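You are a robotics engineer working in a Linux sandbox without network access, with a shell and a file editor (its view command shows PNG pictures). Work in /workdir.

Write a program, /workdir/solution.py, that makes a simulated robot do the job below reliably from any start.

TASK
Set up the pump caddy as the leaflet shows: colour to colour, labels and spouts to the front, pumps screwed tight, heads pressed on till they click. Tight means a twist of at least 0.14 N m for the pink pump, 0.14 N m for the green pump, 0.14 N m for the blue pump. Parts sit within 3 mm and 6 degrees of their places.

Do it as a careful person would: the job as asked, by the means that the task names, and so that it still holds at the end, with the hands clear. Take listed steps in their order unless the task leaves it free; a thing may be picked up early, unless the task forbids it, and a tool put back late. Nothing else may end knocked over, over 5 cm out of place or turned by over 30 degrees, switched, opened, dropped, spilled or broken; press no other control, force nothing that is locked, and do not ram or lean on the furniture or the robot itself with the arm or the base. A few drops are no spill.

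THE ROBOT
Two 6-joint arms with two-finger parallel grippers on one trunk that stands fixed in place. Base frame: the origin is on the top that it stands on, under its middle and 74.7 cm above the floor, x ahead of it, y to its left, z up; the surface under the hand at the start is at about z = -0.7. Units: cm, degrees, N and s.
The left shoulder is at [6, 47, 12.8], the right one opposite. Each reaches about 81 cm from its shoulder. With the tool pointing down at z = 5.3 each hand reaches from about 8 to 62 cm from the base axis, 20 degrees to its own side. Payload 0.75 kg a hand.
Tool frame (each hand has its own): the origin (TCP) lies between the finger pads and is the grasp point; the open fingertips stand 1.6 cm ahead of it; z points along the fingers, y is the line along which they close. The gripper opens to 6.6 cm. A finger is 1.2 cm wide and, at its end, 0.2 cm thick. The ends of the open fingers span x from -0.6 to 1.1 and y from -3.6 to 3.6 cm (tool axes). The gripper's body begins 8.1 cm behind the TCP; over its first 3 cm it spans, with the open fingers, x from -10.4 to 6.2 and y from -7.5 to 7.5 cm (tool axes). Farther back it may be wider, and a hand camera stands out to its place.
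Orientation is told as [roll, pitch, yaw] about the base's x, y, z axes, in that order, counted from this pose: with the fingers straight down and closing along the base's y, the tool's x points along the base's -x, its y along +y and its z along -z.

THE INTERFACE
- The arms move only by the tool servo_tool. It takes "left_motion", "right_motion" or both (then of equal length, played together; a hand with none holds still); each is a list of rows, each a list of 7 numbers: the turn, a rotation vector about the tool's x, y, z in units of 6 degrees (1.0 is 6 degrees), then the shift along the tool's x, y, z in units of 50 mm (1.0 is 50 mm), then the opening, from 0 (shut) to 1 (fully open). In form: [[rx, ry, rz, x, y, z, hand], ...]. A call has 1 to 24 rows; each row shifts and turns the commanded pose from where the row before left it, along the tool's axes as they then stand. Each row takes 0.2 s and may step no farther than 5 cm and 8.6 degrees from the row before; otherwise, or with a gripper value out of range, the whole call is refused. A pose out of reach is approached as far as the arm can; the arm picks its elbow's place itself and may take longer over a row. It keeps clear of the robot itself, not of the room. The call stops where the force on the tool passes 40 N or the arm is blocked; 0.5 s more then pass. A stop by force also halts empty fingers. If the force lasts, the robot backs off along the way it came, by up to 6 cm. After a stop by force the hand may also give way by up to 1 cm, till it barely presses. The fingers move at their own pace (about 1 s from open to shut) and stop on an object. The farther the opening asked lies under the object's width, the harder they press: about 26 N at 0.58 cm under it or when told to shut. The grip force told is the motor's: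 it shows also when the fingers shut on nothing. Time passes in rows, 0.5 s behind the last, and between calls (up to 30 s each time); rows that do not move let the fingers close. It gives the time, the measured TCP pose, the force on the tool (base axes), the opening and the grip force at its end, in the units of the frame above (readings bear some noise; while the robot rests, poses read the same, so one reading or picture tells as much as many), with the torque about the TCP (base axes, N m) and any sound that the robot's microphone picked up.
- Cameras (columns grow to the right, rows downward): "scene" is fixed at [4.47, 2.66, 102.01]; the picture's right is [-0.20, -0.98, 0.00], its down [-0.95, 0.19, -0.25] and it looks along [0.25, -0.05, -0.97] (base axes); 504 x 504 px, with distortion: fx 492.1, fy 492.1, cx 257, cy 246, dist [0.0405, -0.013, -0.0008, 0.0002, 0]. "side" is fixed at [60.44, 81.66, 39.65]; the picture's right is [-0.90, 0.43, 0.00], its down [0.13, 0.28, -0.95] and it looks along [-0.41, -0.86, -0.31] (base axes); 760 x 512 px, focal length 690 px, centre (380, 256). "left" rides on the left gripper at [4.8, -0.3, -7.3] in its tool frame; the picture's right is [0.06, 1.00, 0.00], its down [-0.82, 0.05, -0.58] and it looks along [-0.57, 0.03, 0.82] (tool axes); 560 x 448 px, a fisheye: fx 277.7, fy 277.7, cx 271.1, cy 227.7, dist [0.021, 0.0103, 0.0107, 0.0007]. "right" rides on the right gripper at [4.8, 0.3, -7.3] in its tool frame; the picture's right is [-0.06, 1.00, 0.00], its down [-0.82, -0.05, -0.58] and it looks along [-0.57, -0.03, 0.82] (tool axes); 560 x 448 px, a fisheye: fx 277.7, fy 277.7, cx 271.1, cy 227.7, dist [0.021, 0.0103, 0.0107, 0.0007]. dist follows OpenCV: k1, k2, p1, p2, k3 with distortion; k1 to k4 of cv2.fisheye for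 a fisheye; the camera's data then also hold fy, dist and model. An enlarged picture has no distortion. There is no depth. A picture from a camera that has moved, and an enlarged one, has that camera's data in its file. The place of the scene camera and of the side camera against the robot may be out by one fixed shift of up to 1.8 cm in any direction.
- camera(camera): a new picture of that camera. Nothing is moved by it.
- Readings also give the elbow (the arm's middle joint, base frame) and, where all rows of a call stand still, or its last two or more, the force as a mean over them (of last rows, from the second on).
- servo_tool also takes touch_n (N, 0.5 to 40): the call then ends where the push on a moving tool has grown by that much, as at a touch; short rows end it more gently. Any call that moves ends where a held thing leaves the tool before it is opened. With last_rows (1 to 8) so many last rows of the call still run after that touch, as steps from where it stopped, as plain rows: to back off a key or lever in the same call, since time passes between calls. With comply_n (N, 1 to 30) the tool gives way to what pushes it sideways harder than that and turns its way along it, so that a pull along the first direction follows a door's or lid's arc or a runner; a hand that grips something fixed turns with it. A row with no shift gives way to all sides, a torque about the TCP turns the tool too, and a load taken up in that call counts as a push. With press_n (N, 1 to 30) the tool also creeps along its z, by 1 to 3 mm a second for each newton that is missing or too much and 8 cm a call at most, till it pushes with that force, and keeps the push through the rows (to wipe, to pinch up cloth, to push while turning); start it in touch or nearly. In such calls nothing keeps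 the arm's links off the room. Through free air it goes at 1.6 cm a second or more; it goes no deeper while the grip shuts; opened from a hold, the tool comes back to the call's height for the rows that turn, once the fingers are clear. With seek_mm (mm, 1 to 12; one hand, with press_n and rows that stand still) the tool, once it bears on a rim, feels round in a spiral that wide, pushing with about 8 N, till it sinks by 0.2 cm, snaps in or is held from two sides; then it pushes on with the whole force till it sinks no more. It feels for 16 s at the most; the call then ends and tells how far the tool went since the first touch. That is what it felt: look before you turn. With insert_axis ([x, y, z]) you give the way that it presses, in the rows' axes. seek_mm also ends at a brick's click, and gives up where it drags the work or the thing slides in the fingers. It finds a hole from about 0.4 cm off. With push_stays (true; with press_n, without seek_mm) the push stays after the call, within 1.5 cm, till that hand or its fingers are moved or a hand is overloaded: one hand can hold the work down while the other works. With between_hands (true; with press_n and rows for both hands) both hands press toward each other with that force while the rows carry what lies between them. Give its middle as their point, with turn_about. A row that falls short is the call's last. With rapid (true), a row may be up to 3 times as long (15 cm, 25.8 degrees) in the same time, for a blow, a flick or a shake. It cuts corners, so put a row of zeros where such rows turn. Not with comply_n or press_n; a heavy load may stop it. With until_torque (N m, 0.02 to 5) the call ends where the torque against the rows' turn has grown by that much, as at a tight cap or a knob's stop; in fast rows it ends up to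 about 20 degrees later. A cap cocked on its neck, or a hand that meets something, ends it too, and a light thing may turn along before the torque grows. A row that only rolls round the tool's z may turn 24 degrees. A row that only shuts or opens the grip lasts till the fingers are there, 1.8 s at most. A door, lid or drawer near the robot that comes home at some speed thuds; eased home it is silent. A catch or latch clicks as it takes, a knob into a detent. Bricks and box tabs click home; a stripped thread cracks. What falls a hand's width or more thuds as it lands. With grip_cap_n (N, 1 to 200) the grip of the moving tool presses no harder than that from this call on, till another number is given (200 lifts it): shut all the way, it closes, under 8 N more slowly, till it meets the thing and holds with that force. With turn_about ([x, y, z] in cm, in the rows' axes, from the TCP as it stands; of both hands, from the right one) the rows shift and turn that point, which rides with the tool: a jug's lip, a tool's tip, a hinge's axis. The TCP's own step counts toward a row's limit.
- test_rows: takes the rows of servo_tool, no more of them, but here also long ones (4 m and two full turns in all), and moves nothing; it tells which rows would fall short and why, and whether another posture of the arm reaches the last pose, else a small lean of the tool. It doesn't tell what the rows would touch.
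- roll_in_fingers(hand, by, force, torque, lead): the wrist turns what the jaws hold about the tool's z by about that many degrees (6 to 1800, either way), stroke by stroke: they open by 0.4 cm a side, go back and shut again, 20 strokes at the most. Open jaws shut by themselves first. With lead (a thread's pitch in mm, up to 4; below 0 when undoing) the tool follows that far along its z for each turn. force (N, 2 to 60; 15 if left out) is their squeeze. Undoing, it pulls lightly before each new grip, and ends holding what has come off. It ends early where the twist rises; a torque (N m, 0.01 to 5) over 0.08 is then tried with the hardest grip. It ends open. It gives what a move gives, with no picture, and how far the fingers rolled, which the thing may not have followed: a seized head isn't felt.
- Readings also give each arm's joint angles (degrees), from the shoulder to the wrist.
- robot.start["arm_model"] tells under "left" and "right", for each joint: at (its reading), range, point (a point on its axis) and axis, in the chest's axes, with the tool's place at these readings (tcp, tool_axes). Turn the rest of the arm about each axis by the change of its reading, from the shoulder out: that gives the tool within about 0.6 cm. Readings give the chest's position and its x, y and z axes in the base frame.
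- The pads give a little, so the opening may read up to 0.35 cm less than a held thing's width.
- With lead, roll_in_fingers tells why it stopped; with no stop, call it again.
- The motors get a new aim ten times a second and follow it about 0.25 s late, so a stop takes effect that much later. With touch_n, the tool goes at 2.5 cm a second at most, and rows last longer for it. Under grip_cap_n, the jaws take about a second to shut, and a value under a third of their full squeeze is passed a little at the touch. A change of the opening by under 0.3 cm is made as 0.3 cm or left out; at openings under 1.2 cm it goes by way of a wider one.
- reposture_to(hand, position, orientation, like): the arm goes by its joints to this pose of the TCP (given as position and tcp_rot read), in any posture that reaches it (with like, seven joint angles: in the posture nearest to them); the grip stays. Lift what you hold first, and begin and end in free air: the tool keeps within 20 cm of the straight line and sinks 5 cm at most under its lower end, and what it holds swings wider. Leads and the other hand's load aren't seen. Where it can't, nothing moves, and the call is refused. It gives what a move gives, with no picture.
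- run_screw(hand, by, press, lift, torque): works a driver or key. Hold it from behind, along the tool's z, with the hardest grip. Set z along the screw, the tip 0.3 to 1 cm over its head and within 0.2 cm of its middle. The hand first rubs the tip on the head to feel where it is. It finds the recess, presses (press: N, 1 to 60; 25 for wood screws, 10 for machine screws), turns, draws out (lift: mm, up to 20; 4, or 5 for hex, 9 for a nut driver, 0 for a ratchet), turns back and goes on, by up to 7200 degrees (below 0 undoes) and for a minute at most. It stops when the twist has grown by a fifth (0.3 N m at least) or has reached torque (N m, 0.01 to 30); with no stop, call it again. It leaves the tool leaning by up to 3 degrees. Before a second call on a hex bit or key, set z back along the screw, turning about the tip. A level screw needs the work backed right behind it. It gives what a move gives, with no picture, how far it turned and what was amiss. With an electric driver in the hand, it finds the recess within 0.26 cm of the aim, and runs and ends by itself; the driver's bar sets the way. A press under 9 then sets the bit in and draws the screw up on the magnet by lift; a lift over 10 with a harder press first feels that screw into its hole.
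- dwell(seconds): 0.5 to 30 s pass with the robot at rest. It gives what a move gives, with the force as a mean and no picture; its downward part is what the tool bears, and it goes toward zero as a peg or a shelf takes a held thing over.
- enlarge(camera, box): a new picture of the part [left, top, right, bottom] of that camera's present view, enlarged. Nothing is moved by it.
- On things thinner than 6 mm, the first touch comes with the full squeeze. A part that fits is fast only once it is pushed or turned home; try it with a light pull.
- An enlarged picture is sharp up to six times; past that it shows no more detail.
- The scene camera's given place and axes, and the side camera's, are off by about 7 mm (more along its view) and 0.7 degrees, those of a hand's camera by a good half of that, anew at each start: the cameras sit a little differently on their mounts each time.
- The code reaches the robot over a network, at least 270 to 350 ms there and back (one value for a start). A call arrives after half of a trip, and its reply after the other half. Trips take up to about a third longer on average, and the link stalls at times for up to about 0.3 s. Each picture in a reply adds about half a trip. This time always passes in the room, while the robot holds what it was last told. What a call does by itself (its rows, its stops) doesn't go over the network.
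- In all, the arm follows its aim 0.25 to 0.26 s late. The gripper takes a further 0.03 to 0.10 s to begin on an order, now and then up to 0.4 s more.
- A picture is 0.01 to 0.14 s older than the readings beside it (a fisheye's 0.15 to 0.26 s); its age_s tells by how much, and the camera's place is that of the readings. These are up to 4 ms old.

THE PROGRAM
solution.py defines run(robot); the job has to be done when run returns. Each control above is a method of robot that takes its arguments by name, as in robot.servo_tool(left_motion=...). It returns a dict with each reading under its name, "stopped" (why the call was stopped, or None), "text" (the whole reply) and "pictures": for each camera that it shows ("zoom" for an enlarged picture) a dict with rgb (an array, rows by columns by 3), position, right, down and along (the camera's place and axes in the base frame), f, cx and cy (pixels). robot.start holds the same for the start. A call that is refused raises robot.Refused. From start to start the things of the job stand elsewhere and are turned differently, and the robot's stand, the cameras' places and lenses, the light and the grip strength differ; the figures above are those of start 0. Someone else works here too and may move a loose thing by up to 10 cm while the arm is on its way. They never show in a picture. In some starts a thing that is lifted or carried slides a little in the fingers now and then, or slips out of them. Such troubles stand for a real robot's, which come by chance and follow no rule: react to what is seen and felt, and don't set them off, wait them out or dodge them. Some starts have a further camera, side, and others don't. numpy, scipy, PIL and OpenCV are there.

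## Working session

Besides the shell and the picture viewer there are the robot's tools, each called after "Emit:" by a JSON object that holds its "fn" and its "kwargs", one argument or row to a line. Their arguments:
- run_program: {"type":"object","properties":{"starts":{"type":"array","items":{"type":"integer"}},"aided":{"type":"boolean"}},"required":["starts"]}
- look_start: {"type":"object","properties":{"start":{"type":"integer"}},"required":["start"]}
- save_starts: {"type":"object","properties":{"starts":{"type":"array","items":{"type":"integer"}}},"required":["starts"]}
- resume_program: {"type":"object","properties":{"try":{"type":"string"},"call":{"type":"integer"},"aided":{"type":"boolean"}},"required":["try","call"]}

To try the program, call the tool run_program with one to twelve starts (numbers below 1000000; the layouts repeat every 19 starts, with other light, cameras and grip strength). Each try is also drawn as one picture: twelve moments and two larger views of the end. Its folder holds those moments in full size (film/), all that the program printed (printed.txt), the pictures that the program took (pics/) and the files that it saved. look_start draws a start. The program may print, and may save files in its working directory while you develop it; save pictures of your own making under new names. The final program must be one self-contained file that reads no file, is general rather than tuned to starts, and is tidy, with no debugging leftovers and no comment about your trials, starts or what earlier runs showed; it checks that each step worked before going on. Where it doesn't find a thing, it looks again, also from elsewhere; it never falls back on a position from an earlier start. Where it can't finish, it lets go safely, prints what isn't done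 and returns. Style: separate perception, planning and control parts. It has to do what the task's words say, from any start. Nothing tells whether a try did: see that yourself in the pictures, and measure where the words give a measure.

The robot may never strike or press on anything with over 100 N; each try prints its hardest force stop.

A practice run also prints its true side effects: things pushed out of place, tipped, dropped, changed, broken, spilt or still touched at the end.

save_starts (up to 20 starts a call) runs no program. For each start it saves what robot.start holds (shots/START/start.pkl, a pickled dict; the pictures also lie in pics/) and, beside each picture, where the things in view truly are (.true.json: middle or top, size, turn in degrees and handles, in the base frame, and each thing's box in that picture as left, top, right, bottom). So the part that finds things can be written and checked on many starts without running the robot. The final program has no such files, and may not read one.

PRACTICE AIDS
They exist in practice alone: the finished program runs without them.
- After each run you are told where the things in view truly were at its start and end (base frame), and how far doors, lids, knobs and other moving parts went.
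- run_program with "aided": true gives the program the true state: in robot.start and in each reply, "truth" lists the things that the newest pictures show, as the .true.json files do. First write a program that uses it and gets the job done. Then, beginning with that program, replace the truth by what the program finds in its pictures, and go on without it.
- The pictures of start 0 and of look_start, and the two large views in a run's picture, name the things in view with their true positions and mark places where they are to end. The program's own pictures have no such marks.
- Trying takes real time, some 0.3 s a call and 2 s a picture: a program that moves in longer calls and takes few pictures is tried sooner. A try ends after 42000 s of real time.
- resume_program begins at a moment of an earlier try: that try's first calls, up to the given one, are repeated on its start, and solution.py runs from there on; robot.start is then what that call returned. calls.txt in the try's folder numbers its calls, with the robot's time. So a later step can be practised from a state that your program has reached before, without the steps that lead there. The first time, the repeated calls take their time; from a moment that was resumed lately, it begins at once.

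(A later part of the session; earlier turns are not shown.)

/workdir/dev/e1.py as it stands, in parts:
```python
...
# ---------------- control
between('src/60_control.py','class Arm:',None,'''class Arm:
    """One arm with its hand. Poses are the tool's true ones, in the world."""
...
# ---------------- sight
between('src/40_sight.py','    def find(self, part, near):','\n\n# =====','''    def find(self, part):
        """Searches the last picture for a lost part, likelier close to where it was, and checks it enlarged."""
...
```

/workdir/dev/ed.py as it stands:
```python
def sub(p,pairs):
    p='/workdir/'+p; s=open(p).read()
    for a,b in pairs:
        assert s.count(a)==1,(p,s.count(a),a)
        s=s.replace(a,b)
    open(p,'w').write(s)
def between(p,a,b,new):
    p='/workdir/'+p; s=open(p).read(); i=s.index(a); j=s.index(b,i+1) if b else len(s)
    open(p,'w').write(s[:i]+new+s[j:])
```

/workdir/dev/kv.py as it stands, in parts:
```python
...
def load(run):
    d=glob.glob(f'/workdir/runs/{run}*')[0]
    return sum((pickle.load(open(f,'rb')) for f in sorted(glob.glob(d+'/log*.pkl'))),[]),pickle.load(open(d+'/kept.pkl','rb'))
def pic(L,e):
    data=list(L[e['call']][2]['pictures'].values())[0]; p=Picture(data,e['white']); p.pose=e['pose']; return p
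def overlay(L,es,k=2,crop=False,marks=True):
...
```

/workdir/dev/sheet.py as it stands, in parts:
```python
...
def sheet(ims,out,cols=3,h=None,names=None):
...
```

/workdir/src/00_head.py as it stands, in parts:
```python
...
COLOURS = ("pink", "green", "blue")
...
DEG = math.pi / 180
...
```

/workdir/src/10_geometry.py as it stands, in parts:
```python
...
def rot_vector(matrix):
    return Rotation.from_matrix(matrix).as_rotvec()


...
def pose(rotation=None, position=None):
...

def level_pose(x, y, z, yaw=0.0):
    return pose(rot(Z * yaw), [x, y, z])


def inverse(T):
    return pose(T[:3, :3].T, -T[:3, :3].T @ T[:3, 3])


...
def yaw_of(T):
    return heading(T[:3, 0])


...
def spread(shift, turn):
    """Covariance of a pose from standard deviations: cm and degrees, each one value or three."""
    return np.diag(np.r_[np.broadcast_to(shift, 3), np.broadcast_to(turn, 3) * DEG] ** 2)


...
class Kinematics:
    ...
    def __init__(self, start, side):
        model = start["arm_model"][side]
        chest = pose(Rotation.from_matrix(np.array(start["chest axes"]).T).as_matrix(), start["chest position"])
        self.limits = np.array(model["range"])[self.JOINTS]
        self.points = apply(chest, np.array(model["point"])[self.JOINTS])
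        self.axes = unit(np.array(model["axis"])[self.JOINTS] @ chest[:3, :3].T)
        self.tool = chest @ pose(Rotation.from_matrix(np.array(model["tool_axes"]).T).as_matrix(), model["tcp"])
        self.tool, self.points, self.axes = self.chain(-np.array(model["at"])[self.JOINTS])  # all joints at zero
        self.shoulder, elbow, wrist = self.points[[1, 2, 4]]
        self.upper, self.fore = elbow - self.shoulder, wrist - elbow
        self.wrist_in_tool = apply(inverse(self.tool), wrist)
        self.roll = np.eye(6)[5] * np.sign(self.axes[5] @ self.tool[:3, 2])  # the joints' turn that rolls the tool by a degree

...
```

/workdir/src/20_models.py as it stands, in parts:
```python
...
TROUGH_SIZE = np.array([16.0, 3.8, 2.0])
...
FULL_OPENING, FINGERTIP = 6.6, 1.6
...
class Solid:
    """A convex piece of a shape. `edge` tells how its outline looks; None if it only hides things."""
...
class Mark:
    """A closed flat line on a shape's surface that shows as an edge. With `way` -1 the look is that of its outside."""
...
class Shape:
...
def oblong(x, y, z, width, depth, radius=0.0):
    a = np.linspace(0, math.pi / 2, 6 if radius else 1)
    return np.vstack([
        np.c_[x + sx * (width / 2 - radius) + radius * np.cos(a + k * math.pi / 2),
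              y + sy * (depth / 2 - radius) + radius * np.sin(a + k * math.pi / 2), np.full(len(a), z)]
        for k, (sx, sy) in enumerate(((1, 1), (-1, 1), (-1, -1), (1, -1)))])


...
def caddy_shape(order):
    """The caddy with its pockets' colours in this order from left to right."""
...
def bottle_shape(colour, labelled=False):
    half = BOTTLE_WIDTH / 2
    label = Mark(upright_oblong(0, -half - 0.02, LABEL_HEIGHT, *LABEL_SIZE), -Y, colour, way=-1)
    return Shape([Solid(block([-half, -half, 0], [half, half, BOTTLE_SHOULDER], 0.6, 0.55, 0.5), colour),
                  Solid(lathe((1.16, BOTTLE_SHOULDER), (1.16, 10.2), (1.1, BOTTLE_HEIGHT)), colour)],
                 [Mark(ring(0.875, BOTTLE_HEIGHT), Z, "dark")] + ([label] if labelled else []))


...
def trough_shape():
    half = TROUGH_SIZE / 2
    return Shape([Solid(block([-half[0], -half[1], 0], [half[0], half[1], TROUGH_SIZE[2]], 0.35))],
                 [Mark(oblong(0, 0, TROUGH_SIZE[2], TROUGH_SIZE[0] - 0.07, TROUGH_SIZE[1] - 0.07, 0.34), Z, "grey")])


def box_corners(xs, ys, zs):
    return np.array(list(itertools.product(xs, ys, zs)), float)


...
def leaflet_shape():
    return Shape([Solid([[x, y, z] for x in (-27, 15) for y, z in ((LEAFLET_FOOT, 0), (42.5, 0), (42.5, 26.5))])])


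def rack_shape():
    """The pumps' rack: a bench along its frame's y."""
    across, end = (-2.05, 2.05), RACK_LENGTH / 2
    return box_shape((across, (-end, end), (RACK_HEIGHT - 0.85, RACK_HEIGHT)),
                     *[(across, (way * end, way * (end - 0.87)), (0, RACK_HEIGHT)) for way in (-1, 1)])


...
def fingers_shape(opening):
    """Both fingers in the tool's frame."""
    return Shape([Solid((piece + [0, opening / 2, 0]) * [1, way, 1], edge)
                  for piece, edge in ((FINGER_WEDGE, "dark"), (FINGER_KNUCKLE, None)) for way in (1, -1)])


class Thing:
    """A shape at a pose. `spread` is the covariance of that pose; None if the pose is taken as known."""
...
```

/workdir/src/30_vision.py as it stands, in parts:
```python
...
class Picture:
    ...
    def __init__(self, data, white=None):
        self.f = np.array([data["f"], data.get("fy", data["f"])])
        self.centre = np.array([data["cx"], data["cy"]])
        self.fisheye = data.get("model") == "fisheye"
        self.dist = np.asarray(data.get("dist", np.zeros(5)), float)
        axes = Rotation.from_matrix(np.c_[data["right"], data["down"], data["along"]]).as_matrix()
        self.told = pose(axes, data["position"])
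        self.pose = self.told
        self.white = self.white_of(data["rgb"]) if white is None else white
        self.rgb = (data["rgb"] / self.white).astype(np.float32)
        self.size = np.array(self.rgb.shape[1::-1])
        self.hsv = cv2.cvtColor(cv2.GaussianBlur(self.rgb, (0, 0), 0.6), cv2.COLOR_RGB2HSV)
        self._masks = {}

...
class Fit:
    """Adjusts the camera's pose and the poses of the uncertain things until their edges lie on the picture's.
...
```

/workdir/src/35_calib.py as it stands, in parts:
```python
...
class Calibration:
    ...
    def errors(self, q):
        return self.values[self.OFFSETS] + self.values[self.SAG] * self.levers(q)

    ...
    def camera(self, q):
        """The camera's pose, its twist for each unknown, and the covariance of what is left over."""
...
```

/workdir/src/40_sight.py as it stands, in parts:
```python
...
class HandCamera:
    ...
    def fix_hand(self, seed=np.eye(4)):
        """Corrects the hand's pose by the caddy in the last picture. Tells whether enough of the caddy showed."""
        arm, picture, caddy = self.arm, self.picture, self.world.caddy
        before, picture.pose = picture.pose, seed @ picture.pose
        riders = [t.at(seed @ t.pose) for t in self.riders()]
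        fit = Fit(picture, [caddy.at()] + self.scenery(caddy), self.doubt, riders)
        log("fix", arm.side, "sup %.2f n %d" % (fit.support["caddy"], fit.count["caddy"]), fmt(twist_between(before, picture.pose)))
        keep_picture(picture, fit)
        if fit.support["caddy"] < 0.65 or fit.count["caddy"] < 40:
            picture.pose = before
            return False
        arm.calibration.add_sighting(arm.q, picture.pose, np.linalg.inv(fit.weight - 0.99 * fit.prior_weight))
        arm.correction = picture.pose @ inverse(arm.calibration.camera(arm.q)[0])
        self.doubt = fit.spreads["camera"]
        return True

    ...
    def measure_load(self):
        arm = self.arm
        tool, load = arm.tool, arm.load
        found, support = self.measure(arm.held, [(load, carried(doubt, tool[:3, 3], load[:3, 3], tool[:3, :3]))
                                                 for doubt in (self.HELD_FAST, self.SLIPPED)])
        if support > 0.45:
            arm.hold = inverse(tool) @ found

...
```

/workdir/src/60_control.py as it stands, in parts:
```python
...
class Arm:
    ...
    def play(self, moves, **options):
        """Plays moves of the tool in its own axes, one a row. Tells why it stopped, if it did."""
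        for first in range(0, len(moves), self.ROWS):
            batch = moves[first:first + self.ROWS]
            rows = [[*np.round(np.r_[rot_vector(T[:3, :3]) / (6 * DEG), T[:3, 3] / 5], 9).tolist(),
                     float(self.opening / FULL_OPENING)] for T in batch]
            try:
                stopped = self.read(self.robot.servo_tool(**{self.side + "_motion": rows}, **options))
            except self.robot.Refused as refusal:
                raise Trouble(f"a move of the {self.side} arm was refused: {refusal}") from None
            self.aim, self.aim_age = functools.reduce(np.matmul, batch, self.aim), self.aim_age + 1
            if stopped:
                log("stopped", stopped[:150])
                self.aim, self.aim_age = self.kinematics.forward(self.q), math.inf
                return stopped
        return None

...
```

```bash
cd /workdir/dev && python3 - <<'E'
from ed import *
sub('src/10_geometry.py',[('''def level_pose(''','''def rigid(T):
    """The nearest true pose to one that has gathered rounding errors."""
    return pose(Rotation.from_matrix(T[:3, :3]).as_matrix(), T[:3, 3])


def level_pose('''),
('pose(Rotation.from_matrix(np.array(start["chest axes"]).T).as_matrix(), start["chest position"])','rigid(pose(np.transpose(start["chest axes"]), start["chest position"]))'),
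('pose(Rotation.from_matrix(np.array(model["tool_axes"]).T).as_matrix(), model["tcp"])','rigid(pose(np.transpose(model["tool_axes"]), model["tcp"]))')])
sub('src/30_vision.py',[('''        axes = Rotation.from_matrix(np.c_[data["right"], data["down"], data["along"]]).as_matrix()
        self.told = pose(axes, data["position"])
''','''        self.told = rigid(pose(np.c_[data["right"], data["down"], data["along"]], data["position"]))
''')])
sub('src/60_control.py',[("functools.reduce(np.matmul, batch, self.aim), self","rigid(functools.reduce(np.matmul, batch, self.aim)), self"),
("[[*np.round(np.r_[rot_vector(T[:3, :3]) / (6 * DEG), T[:3, 3] / 5], 9).tolist(),\n                     float(self.opening / FULL_OPENING)] for T in batch]","[np.r_[rot_vector(T[:3, :3]) / (6 * DEG), T[:3, 3] / 5, self.opening / FULL_OPENING].tolist()\n                    for T in batch]")])
sub('src/40_sight.py',[("arm.correction = picture.pose @ inverse(arm.calibration.camera(arm.q)[0])","arm.correction = rigid(picture.pose @ inverse(arm.calibration.camera(arm.q)[0]))"),
("arm.hold = inverse(tool) @ found","arm.hold = rigid(inverse(tool) @ found)")])
E
cd ..; grep -v "cand\|side [0-9]\|fix \|mount" runs/015_start2/log.txt | cut -c1-170 | sed -n 4,50p; echo; grep "stroke\|slice\|STROKE\|stopped\|press 2" runs/015_start0/log.txt | cut -c1-220
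```

```text
[48 93] LEG trough right lean 0 at [-2.50  0.00  2.00] cost 0.10 True [ 0.00 -3.43  2.60]
[51 102] measure trough sup 0.80 n 124 [ 0.03  0.01 -0.02  0.00  0.13 -0.07] at [  0.00  14.50   0.12]
[51 102] measure trough sup 0.76 n 116 [-0.34  0.00  0.00  0.01  0.16 -0.01] at [-0.36 14.50  0.14]
[51 102] measure trough sup 0.75 n 115 [-0.38 -0.02  0.08 -0.52  1.53  0.12] at [-0.40 14.48  0.21]
[53 104] measure trough sup 0.76 n 122 [-0.01  0.03 -0.01  0.01  0.18  0.08] at [-0.00 14.53  0.10]
[53 104] measure trough sup 0.76 n 122 [-0.01  0.03 -0.01  0.01  0.18  0.08] at [-0.00 14.53  0.10]
[53 104] measure trough sup 0.78 n 124 [-0.03  0.06  0.02  1.37  0.95  0.14] at [-0.02 14.57  0.13]
[54 107] push left [-0.04  0.07  0.08  0.01 -0.04 -0.11] F [1.7, 2.4, 3.2] w 5.4
[55 108] push left [-0.00  0.04 -0.02 -0.04 -0.02 -0.02] F [1.5, 0.4, 2.7] w 5.4
[55 108] settled 0 [-0.00  0.04 -0.02 -0.04 -0.02 -0.02]
[56 110] gripped trough 3.72 32.9
[57 110] measure trough sup 0.89 n 136 [-0.01 -0.08 -0.13 -0.06 -0.37 -0.61] at [ 0.03 14.49 -0.05]
[57 110] REFUSED servo_tool row 1 steps farther than a row can; nothing moved
[57 110] TROUBLE trough a move of the right arm was refused: row 1 steps farther than a row can; nothing moved
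[60 114] measure trough sup 0.92 n 141 [-0.01  0.00  0.00  0.00  0.09  0.01] at [  0.04  14.61   2.82]
[66 124] settled 5 [ 0.15 -0.15 -0.23 -0.48 -0.43 -0.02]
[67 125] push left [ 0.05 -0.03 -0.00 -0.19 -0.09 -0.06] F [0.2, -0.1, 2.3] w 3.72
[68 127] push left [ 0.07 -0.04 -0.04 -0.16 -0.06 -0.04] F [0.3, 1.6, 1.7] w 3.72
[69 128] push left [ 0.11 -0.06 -0.27 -0.13 -0.12 -0.03] F [1.3, 1.0, 8.8] w 3.72
[73 133] measure trough sup 0.79 n 121 [ 0.03  0.01 -0.03 -0.00  0.13  0.29] at [-0.12 14.64  0.17]
[73 133] measure trough sup 0.74 n 112 [-0.30  0.01 -0.02 -0.00  0.11  0.31] at [-0.46 14.64  0.18]
[73 133] measure trough sup 0.78 n 120 [ 0.01  0.03 -0.01  0.54  0.92  0.33] at [-0.14 14.65  0.19]
[78 144] LEG trough right lean -15 at [-2.50  0.00  2.00] cost 0.39 True [ 0.00 -3.43  2.60]
[80 150] measure trough sup 0.68 n 97 [-0.01 -0.00 -0.03 -0.01  0.09 -0.13] at [-0.13 14.64  0.15]
[80 150] measure trough sup 0.68 n 97 [-0.01 -0.00 -0.03 -0.01  0.09 -0.13] at [-0.13 14.64  0.15]
[80 150] measure trough sup 0.87 n 123 [ 0.04  0.02 -0.18 -0.41 -1.20 -0.45] at [-0.08 14.66 -0.01]
[82 152] measure trough sup 0.88 n 135 [ 0.01  0.03  0.03  0.01  0.01  0.12] at [-0.07 14.69  0.02]
[83 155] push left [ 0.09 -0.06 -0.04 -0.01 -0.21 -0.01] F [1.0, 1.8, 3.7] w 5.42
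[84 157] push left [-0.10 -0.07  0.09  0.11  0.38 -0.13] F [-1.0, -0.8, 2.8] w 5.42
[85 158] settled 1 [-0.07 -0.01  0.09  0.18  0.45 -0.15]
[86 159] gripped trough 3.72 33.1
[87 159] measure trough sup 0.71 n 109 [-0.03 -0.05 -0.06 -0.18  0.11 -0.18] at [-0.07 14.65 -0.09]
[87 159] measure trough sup 0.74 n 113 [ 0.01 -0.14 -0.20 -2.17 -1.00  0.01] at [-0.03 14.57 -0.23]
[90 166] measure trough sup 0.68 n 104 [ 0.00 -0.06  0.00  0.05 -0.26  0.71] at [-0.09 -3.54  5.49]
[90 166] measure trough sup 0.59 n 90 [-0.53 -0.13 -0.24 -0.23 10.16 -1.50] at [-0.63 -3.61  5.25]
[92 168] measure trough sup 0.56 n 84 [ 0.00 -0.09  0.19 -0.01  0.51  0.49] at [ 0.09 -3.43  4.72]
[92 168] measure trough sup 0.60 n 90 [-0.45 -0.17  0.15 -0.34  9.93 -2.36] at [-0.35 -3.51  4.67]
[97 176] settled 4 [-0.00  0.04 -0.03 -0.17 -0.22 -0.01]
[98 178] push left [ 0.13  0.05 -0.58  0.07 -0.24 -0.27] F [-2.3, -0.3, 3.7] w 3.72
[99 180] press 2 left [-0.09  0.09 -0.07  0.51  0.75 -0.35] F [-3.6, -4.2, -1.3] give [-0.01  0.24  0.20 -0.28  0.24 -0.01] 
[99 180] sunk to [ 0.13 -0.13  0.39] of 0.35
[99 180] Traceback (most recent call last):
  File "solution.py", line 2393, in run
    try: _run(rb)
         ~~~~^^^^
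  File "solution.py", line 2348, in run
    assemble(station)

[426 864] press 2 left [ 0.01 -0.01  0.00 -0.07 -0.07  0.02] F [2.8, -5.0, 9.2] give [ 0.00  0.28  0.19 -0.08 -0.01 -0.00] 
[427 869] stroke to 130 twist 0.02 [-7.20  2.71 12.63] [1.7, -3.9, 6.7] 3.1
[431 876] STROKE turned 273 tight False height 0.63 [-7.18  2.71 10.68] ([33.1, 3.0, 8.6], 56.0, 0)
[435 882] press 2 left [-0.01 -0.01  0.02 -0.07  0.07  0.00] F [2.4, -5.5, 11.4] give [ 0.00  0.28  0.18 -0.08 -0.02 -0.00] 
[436 887] stroke to 130 twist 0.04 [-7.19  2.62 12.50] [-2.9, 4.4, 3.7] 3.1
[440 894] STROKE turned 272 tight False height 0.45 [-7.16  2.68 10.50] ([33.0, 3.0, 8.4], 143.0, 0)
[443 899] press 2 left [-0.00 -0.00  0.01 -0.13  0.06  0.02] F [4.9, -9.1, 18.1] give [ 0.00  0.28  0.18 -0.08 -0.02 -0.00] 
[444 904] stroke to 130 twist 0.08 [-7.17  2.65 12.25] [2.0, -5.1, 10.3] 3.1
[448 911] STROKE turned 271 tight False height 0.25 [-7.19  2.69 10.30] ([33.1, 3.1, 8.2], -129.0, 0)
[451 916] press 2 left [-0.00 -0.00  0.01  0.00 -0.01  0.00] F [5.4, -8.1, 16.1] give [ 0.00  0.28  0.18 -0.08 -0.02 -0.00] 
[452 921] stopped stopped in row 23 (left hand): the torque grew by the amount asked; the commanded pose is now the measured one
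[452 921] stroke to 114 twist -0.30 [-7.18  2.74 12.09] [-0.4, 1.8, 3.8] 3.1
[453 922]   slice 116 twist 0.07 [-0.01  0.00 -0.00] [-1.8, 3.3, 0.5] 3.1
[454 923]   slice 119 twist 0.29 [-0.00 -0.00 -0.00] [-2.1, 3.0, -1.1] 3.1
[458 928] STROKE turned 260 tight True height 0.13 [-7.05  2.70 10.18] ([33.1, 3.0, 8.0], -28.0, 0)
[464 938] press 2 left [ 0.00  0.01  0.01  0.00 -0.04 -0.05] F [-3.4, 3.8, 4.2] give [ 0.00  0.28  0.19 -0.08 -0.01 -0.00] 
[465 939] stopped stopped in row 2 (left hand): the torque grew by the amount asked; the commanded pose is now the measured one
[465 939] stroke to -139 twist -0.30 [-6.94  2.69 11.99] [0.0, 0.0, 0.9] 3.06
[466 940]   slice -137 twist 0.07 [ 0.00 -0.00 -0.00] [0.8, -1.5, 0.6] 3.06
[467 941]   slice -133 twist 0.20 [-0.02 -0.03  0.02] [-7.7, 11.0, -0.9] 3.06
[468 942]   slice -130 twist 0.32 [-0.05 -0.04  0.02] [-6.5, 9.9, -0.7] 3.06
[472 946] STROKE turned 12 tight True height 0.06 [-7.16  2.69 10.11] ([33.1, 3.0, 8.0], -31.0, 0)
    stopped = self.send([self.kinematics.forward(q) for q in aims + aims[-1:] * 2])
```

```bash
cd /workdir/dev && cat > t21.py <<'E'
from kv import *
L,K=load('015_start2')
ims=[]
for c,m in ((53,0),(92,0),(53,1),(92,1)):
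    es=[e for e in K if e['call']==c and e['things'][0][0]=='trough'][:1]
    ims.append(overlay(L,es,2,False,m)[100:896,200:920])
sheet(ims,'/workdir/v/a.png',2,760,['']*4)
E
python3 t21.py; grep "trough\|TROUBLE\|push" ../runs/015_start0/log.txt | cut -c1-170 | head -30
```

```text
[17 12] trough cand 0.79 sup 0.97 [ 0.02 14.53 -0.17] [-0.00 -0.00  1.00]
[46 99] LEG trough right lean 0 at [-2.50  0.00  2.00] cost 0.10 True [ 0.00 -3.43  2.60]
[49 108] measure trough sup 0.97 n 155 [-0.00  0.05  0.13  0.04 -0.27 -0.21] at [ 0.01 14.58 -0.03]
[51 110] measure trough sup 0.96 n 154 [ 0.01  0.03  0.05  0.01 -0.15  0.01] at [  0.03  14.61   0.02]
[52 113] push left [ 0.12 -0.03  0.25  0.28  0.13 -0.03] F [1.9, 2.3, 3.2] w 5.39
[53 115] push left [ 0.18 -0.06 -0.65  0.23 -0.07 -0.00] F [10.3, 10.3, -0.1] w 5.39
[53 115] TROUBLE trough the fingers met something on their way to the trough
[58 125] LEG trough right lean -15 at [-2.50  0.00  2.00] cost 0.39 True [ 0.00 -3.43  2.60]
[60 131] measure trough sup 0.89 n 133 [-0.01 -0.01 -0.01  0.01  0.00 -0.09] at [  0.02  14.60   0.01]
[62 133] measure trough sup 0.86 n 137 [ 0.03  0.03  0.04  0.02  0.05  0.08] at [  0.04  14.63   0.05]
[63 136] push left [-0.17  0.03  0.24  0.54  0.54 -0.01] F [-3.4, -3.0, 2.4] w 5.39
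[64 138] push left [-0.04  0.09  0.17  0.30  0.40 -0.14] F [-1.1, -2.3, 2.3] w 5.39
[65 139] gripped trough 3.74 25.9
[66 139] measure trough sup 0.72 n 106 [-0.01 -0.04 -0.03  0.01  0.09  0.19] at [  0.01  14.60   0.04]
[66 139] measure trough sup 0.71 n 104 [-0.02 -0.04 -0.04 -0.04  0.14  0.21] at [  0.01  14.60   0.03]
[69 146] measure trough sup 0.73 n 107 [-0.04  0.00 -0.02 -0.04  0.90 -0.23] at [-0.14 -3.51  5.48]
[69 146] measure trough sup 0.68 n 100 [-0.06  0.02 -0.06  0.24  1.22 -0.19] at [-0.15 -3.49  5.44]
[71 148] measure trough sup 0.71 n 104 [ 0.06 -0.03 -0.07  0.06 -1.37  0.46] at [ 0.15 -3.45  4.38]
[71 148] measure trough sup 0.70 n 102 [ 0.11 -0.03 -0.07 -0.02 -2.23  0.40] at [ 0.19 -3.45  4.38]
[74 154] push left [-0.12 -0.03 -0.09  0.14 -0.15  0.07] F [1.3, 1.1, 3.9] w 3.74
[75 155] push left [ 0.01 -0.01 -0.19  0.24 -0.22  0.02] F [-1.1, -2.6, 1.3] w 3.74
[79 160] measure trough sup 0.56 n 84 [-0.09 -0.31  0.07 -0.01 -0.02  2.55] at [-0.15 -3.72  2.78]
[79 160] measure trough sup 0.65 n 97 [-0.11 -0.58  0.11 -0.02  0.02 -0.01] at [-0.17 -4.00  2.83]
[79 160] measure trough sup 0.83 n 130 [ 0.30 -0.34  1.24  0.23 -3.25  0.65] at [ 0.24 -3.76  3.95]
[79 160] inserted trough False True [ 0.24 -3.76  3.95]
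[79 160] LEG trough left lean 0 at [-2.50  0.00  2.00] cost 0.10 True [ 0.00 -3.43  2.60]
[84 175] measure trough sup 0.65 n 103 [ 0.08 -0.28 -0.13  0.02  0.03 -0.27] at [ 0.32 -4.03  3.82]
[84 175] measure trough sup 0.60 n 96 [ 0.09 -0.03  0.10 -0.01 -0.04 -2.50] at [ 0.33 -3.79  4.05]
[84 175] measure trough sup 0.77 n 122 [-0.23 -0.19  0.65 -0.06  8.03 -1.15] at [ 0.02 -3.94  4.60]
[86 177] measure trough sup 0.74 n 118 [ 0.62 -0.07 -0.04  0.02  0.47 -0.07] at [ 0.64 -4.01  4.56]
```

View /workdir/v/a.png

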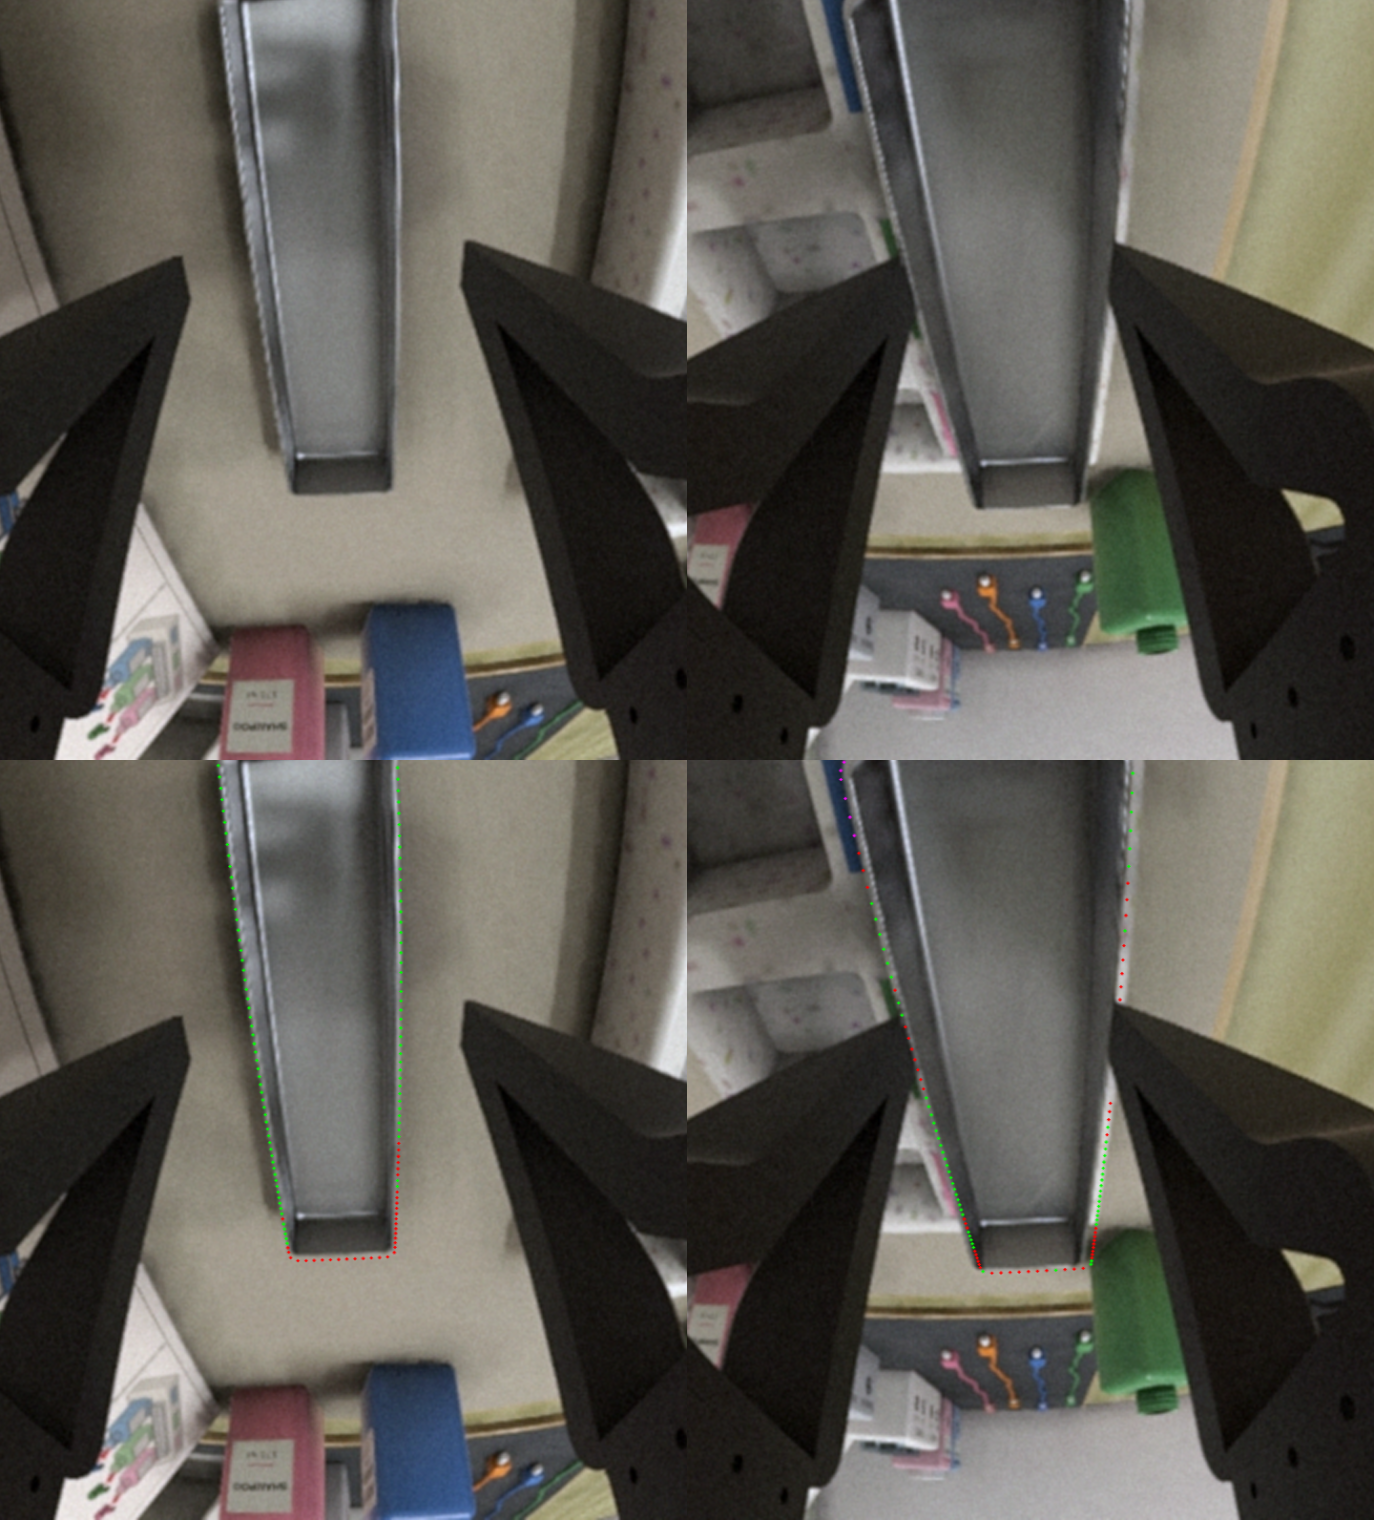

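```bash
cd /workdir/dev && grep "inserted trough\|inspect trough\|gripped trough" ../runs/015_start0/log.txt | cut -c1-150; grep "trough" ../runs/015_start4/log.txt | cut -c1-150;  cat > t21.py <<'E'
from kv import *
ims=[]
for run,cs in (('015_start0',(49,66,71,79)),('015_start4',None)):
    L,K=load(run)
    allc=sorted({e['call'] for e in K if e['things'][0][0]=='trough'})
    cs=list(cs)+allc[-2:] if cs else allc[-2:]
    print(cs)
    for c in cs:
        es=[e for e in K if e['call']==c][:1]
        ims.append(overlay(L,es,2,False,0)[0:800,250:850])
sheet(ims,'/workdir/v/a.png',4,660,['']*8)
E
python3 t21.py
```

```text
[65 139] gripped trough 3.74 25.9
[79 160] inserted trough False True [ 0.24 -3.76  3.95]
[100 207] gripped trough 0.0 20.1
[113 233] gripped trough 0.0 20.3
[125 258] gripped trough 0.0 16.4
[141 296] gripped trough 0.0 20.6
[163 362] gripped trough 0.0 20.4
[176 388] gripped trough 0.0 13.8
[191 416] gripped trough 0.0 17.4
[203 442] gripped trough 0.0 16.1
[219 479] gripped trough 0.0 14.1
[235 502] inspect trough True True (array([-0.19, -3.43,  2.50]), '-0.4')
[17 11] trough cand 0.80 sup 0.94 [ 5.00 14.32 -0.19] [-0.01 -0.00  1.00]
[47 106] LEG trough left lean -15 at [-2.50  0.00  2.00] cost 0.63 True [ 0.00 -3.43  2.60]
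[51 120] measure trough sup 0.87 n 120 [-0.11  0.02  0.20 -0.11  0.22  0.17] at [  4.89  14.33   0.01]
[53 122] measure trough sup 0.85 n 113 [ 0.00 -0.03  0.05 -0.10  0.17 -0.03] at [  4.89  14.31   0.07]
[53 122] measure trough sup 0.85 n 113 [ 0.00 -0.03  0.05 -0.11  0.18 -0.03] at [  4.89  14.31   0.07]
[53 122] measure trough sup 0.88 n 117 [-0.01 -0.10  0.11 -1.48  0.17  0.03] at [  4.87  14.24   0.13]
[49, 66, 71, 79, 233, 235]
[51, 53]
```

View /workdir/v/a.png

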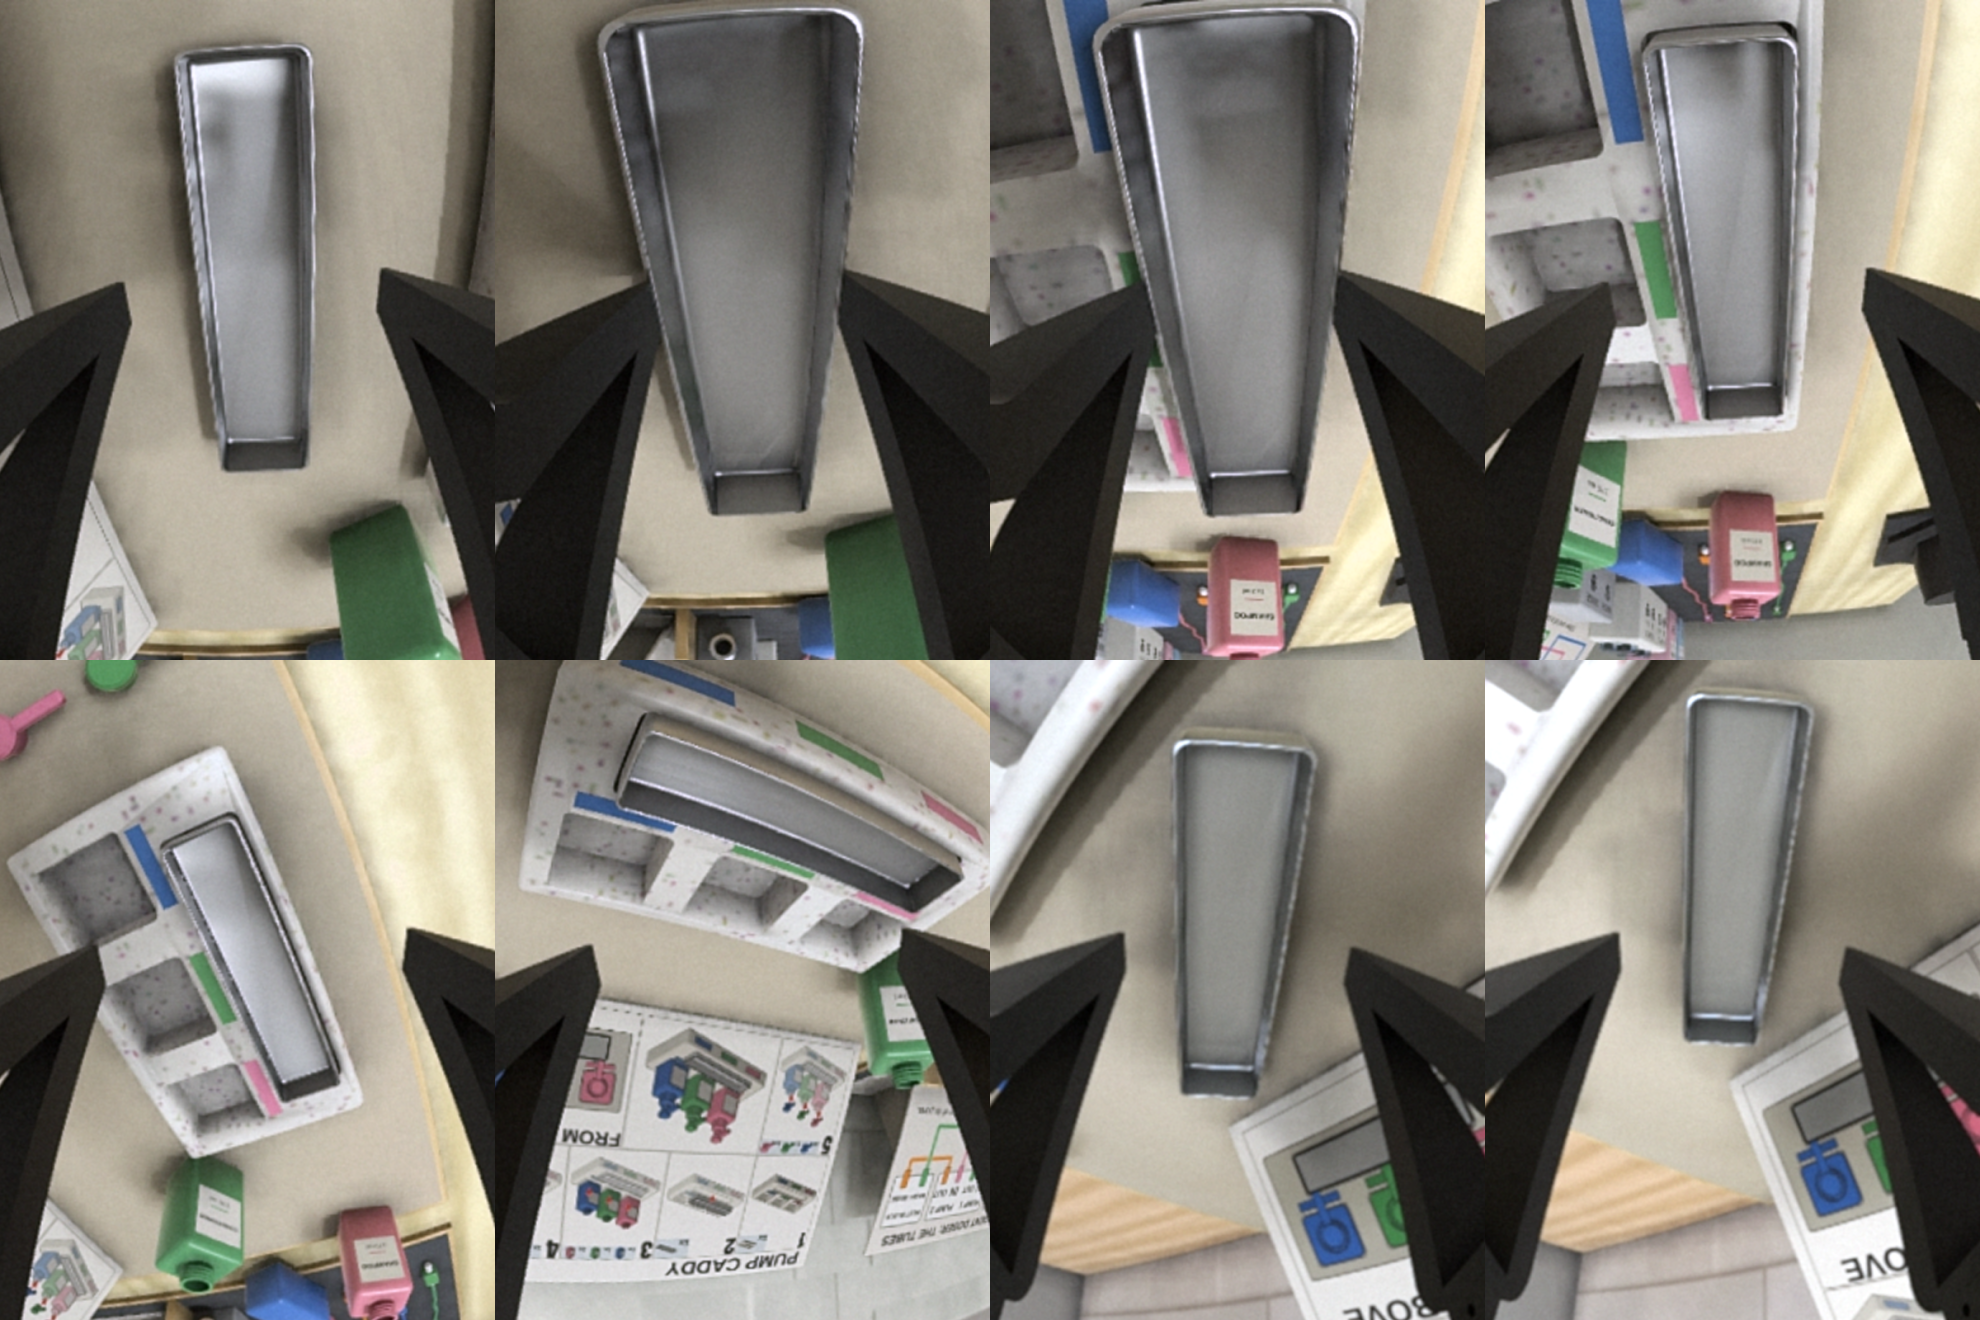

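```bash
cd /workdir/dev && cat > rp.py <<'E'
# replay helpers: rebuild the things of a kept fit
from kv import *
def shape_of(name,width=5.0):
    if name=='caddy': return caddy_shape(COLOURS)
    if name=='trough': return trough_shape()
    if name=='leaflet': return leaflet_shape()
    if name=='rack': return rack_shape()
    if name=='fingers': return fingers_shape(round(width,1))
    c,k=name.split(); return {'bottle':lambda c:bottle_shape(c,True),'pump':pump_shape,'head':head_shape}[k](c)
shape_of=functools.lru_cache(None)(shape_of)
def side_of(L,call): return L[call][1]['camera']
def width_at(L,call):
    s=side_of(L,call)
    for n,k,o in L[call::-1]:
        if s+'_width' in o: return o[s+'_width']
def things_of(L,e):
    w=width_at(L,e['call']); return [Thing(n,shape_of(n,w if n=='fingers' else 5.0),T,seen=False) for n,T,_ in e['things']]
E
cat > t22.py <<'E'
from rp import *
def tshape(wall=.15,floor=None,fz=.15,outer=False,zt=2.0):
    half=TROUGH_SIZE/2; S=TROUGH_SIZE
    marks=[Mark(oblong(0,0,zt,S[0]-2*wall,S[1]-2*wall,.3),Z,'dark')]
    if floor: marks.append(Mark(oblong(0,0,fz,S[0]-2*floor,S[1]-2*floor,.2),Z,'light',0.3))
    w=.12
    sol=[Solid(box_corners((-8,8),(s*1.9,s*(1.9-w)),(0,2))) for s in(1,-1)]+[Solid(box_corners((s*8,s*(8-w)),(-1.9,1.9),(0,2))) for s in(1,-1)]+[Solid(box_corners((-8,8),(-1.9,1.9),(0,.1)))]
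    return Shape(sol,marks)
data=[]
for run in ('015_start0','015_start2','015_start4','015_start13'):
    L,K=load(run)
    for e in K:
        if e['things'][0][0]!='caddy': continue
        c=e['call']; th=things_of(L,e); t=[x for x in th if x.name=='trough']
        if not t: continue
        if run=='015_start0' and 78<c: P=level_pose(-.08,-3.43,2.6); g='seat'
        elif c<(64 if run=='015_start0' else 56): P=level_pose(*t[0].pose[:2,3],0,yaw_of(t[0].pose)); g='rest'
        else: continue
        if c>330: continue
        data.append((run+g,c,pic(L,e),[x for x in th if x.name!='trough'],P))
for kw in (dict(wall=.1),dict(wall=.15),dict(wall=.2),dict(wall=.15,floor=.25)):
    sh=tshape(**kw); res=collections.defaultdict(list)
    for g,c,p,others,P in data:
        f=Fit(p,[Thing('trough',sh,P,spread([.2,.2,.2],[.5,.5,1.5]))]+others,spacing=4.0)
        if f.count['trough']>40: res[g].append(np.r_[f.poses['trough'][:3,3],yaw_of(f.poses['trough'])/DEG,f.support['trough']])
    print(kw)
    for g,r in res.items(): r=np.array(r); print('  ',g,len(r),np.median(r,0),'sd',r.std(0),'minsup %.2f'%r[:,4].min())
E
python3 t22.py
```

```text
{'wall': 0.1}
   015_start0rest 12 [-0.01 14.58 -0.11  0.03  0.90] sd [  0.05   0.04   0.05  88.72   0.11] minsup 0.63
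   015_start0seat 32 [-0.12 -3.38  2.45 -0.27  0.88] sd [ 0.05  0.06  0.05  0.46  0.14] minsup 0.47
   015_start2rest 8 [-0.04 14.56 -0.14  0.18  0.88] sd [  0.06   0.03   0.08  59.45   0.14] minsup 0.66
   015_start4rest 8 [ 5.03 14.40 -0.13 38.53  0.86] sd [ 0.07  0.02  0.05  0.16  0.10] minsup 0.71
   015_start13rest 9 [ 2.64 14.07 -0.14 18.70  0.78] sd [  0.06   0.04   0.08  56.62   0.12] minsup 0.55
{'wall': 0.15}
   015_start0rest 12 [ 0.01 14.55 -0.00 -0.06  0.89] sd [  0.04   0.03   0.07  88.72   0.08] minsup 0.78
   015_start0seat 34 [-0.10 -3.39  2.65 -0.37  0.89] sd [ 0.03  0.02  0.02  0.13  0.15] minsup 0.49
   015_start2rest 11 [-0.02 14.52 -0.03 -0.01  0.96] sd [  0.07   0.03   0.09  51.72   0.15] minsup 0.60
   015_start4rest 7 [ 4.98 14.33 -0.03 38.53  0.89] sd [ 0.03  0.03  0.03  0.12  0.11] minsup 0.71
   015_start13rest 9 [  2.60  14.03   0.01  18.62   0.83] sd [  0.06   0.02   0.06  56.59   0.10] minsup 0.63
{'wall': 0.2}
   015_start0rest 12 [ 0.05 14.49  0.11 -0.10  0.88] sd [  0.10   0.05   0.12  88.70   0.10] minsup 0.65
   015_start0seat 32 [-0.08 -3.41  2.80 -0.45  0.84] sd [ 0.09  0.04  0.09  0.17  0.14] minsup 0.47
   015_start2rest 10 [-0.00 14.47  0.08  0.16  0.87] sd [  0.13   0.03   0.11  53.95   0.13] minsup 0.68
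   015_start4rest 8 [  4.96  14.28   0.02  38.52   0.84] sd [ 0.05  0.04  0.09  0.19  0.12] minsup 0.66
   015_start13rest 8 [  2.60  13.97   0.04  18.49   0.80] sd [  0.07   0.03   0.10  59.54   0.08] minsup 0.70
{'wall': 0.15, 'floor': 0.25}
   015_start0rest 12 [ 0.00 14.55 -0.00 -0.02  0.87] sd [  0.04   0.03   0.07  77.93   0.08] minsup 0.75
   015_start0seat 34 [-0.10 -3.39  2.65 -0.37  0.89] sd [ 0.03  0.02  0.02  0.13  0.15] minsup 0.49
   015_start2rest 13 [-0.02 14.52 -0.01 -0.00  0.81] sd [  0.06   0.02   0.08  47.95   0.13] minsup 0.59
   015_start4rest 9 [ 4.98 14.34 -0.04 38.59  0.86] sd [ 0.04  0.03  0.03  0.13  0.09] minsup 0.67
   015_start13rest 10 [ 2.61 14.03 -0.00 18.61  0.83] sd [  0.06   0.02   0.06  54.03   0.08] minsup 0.68
```

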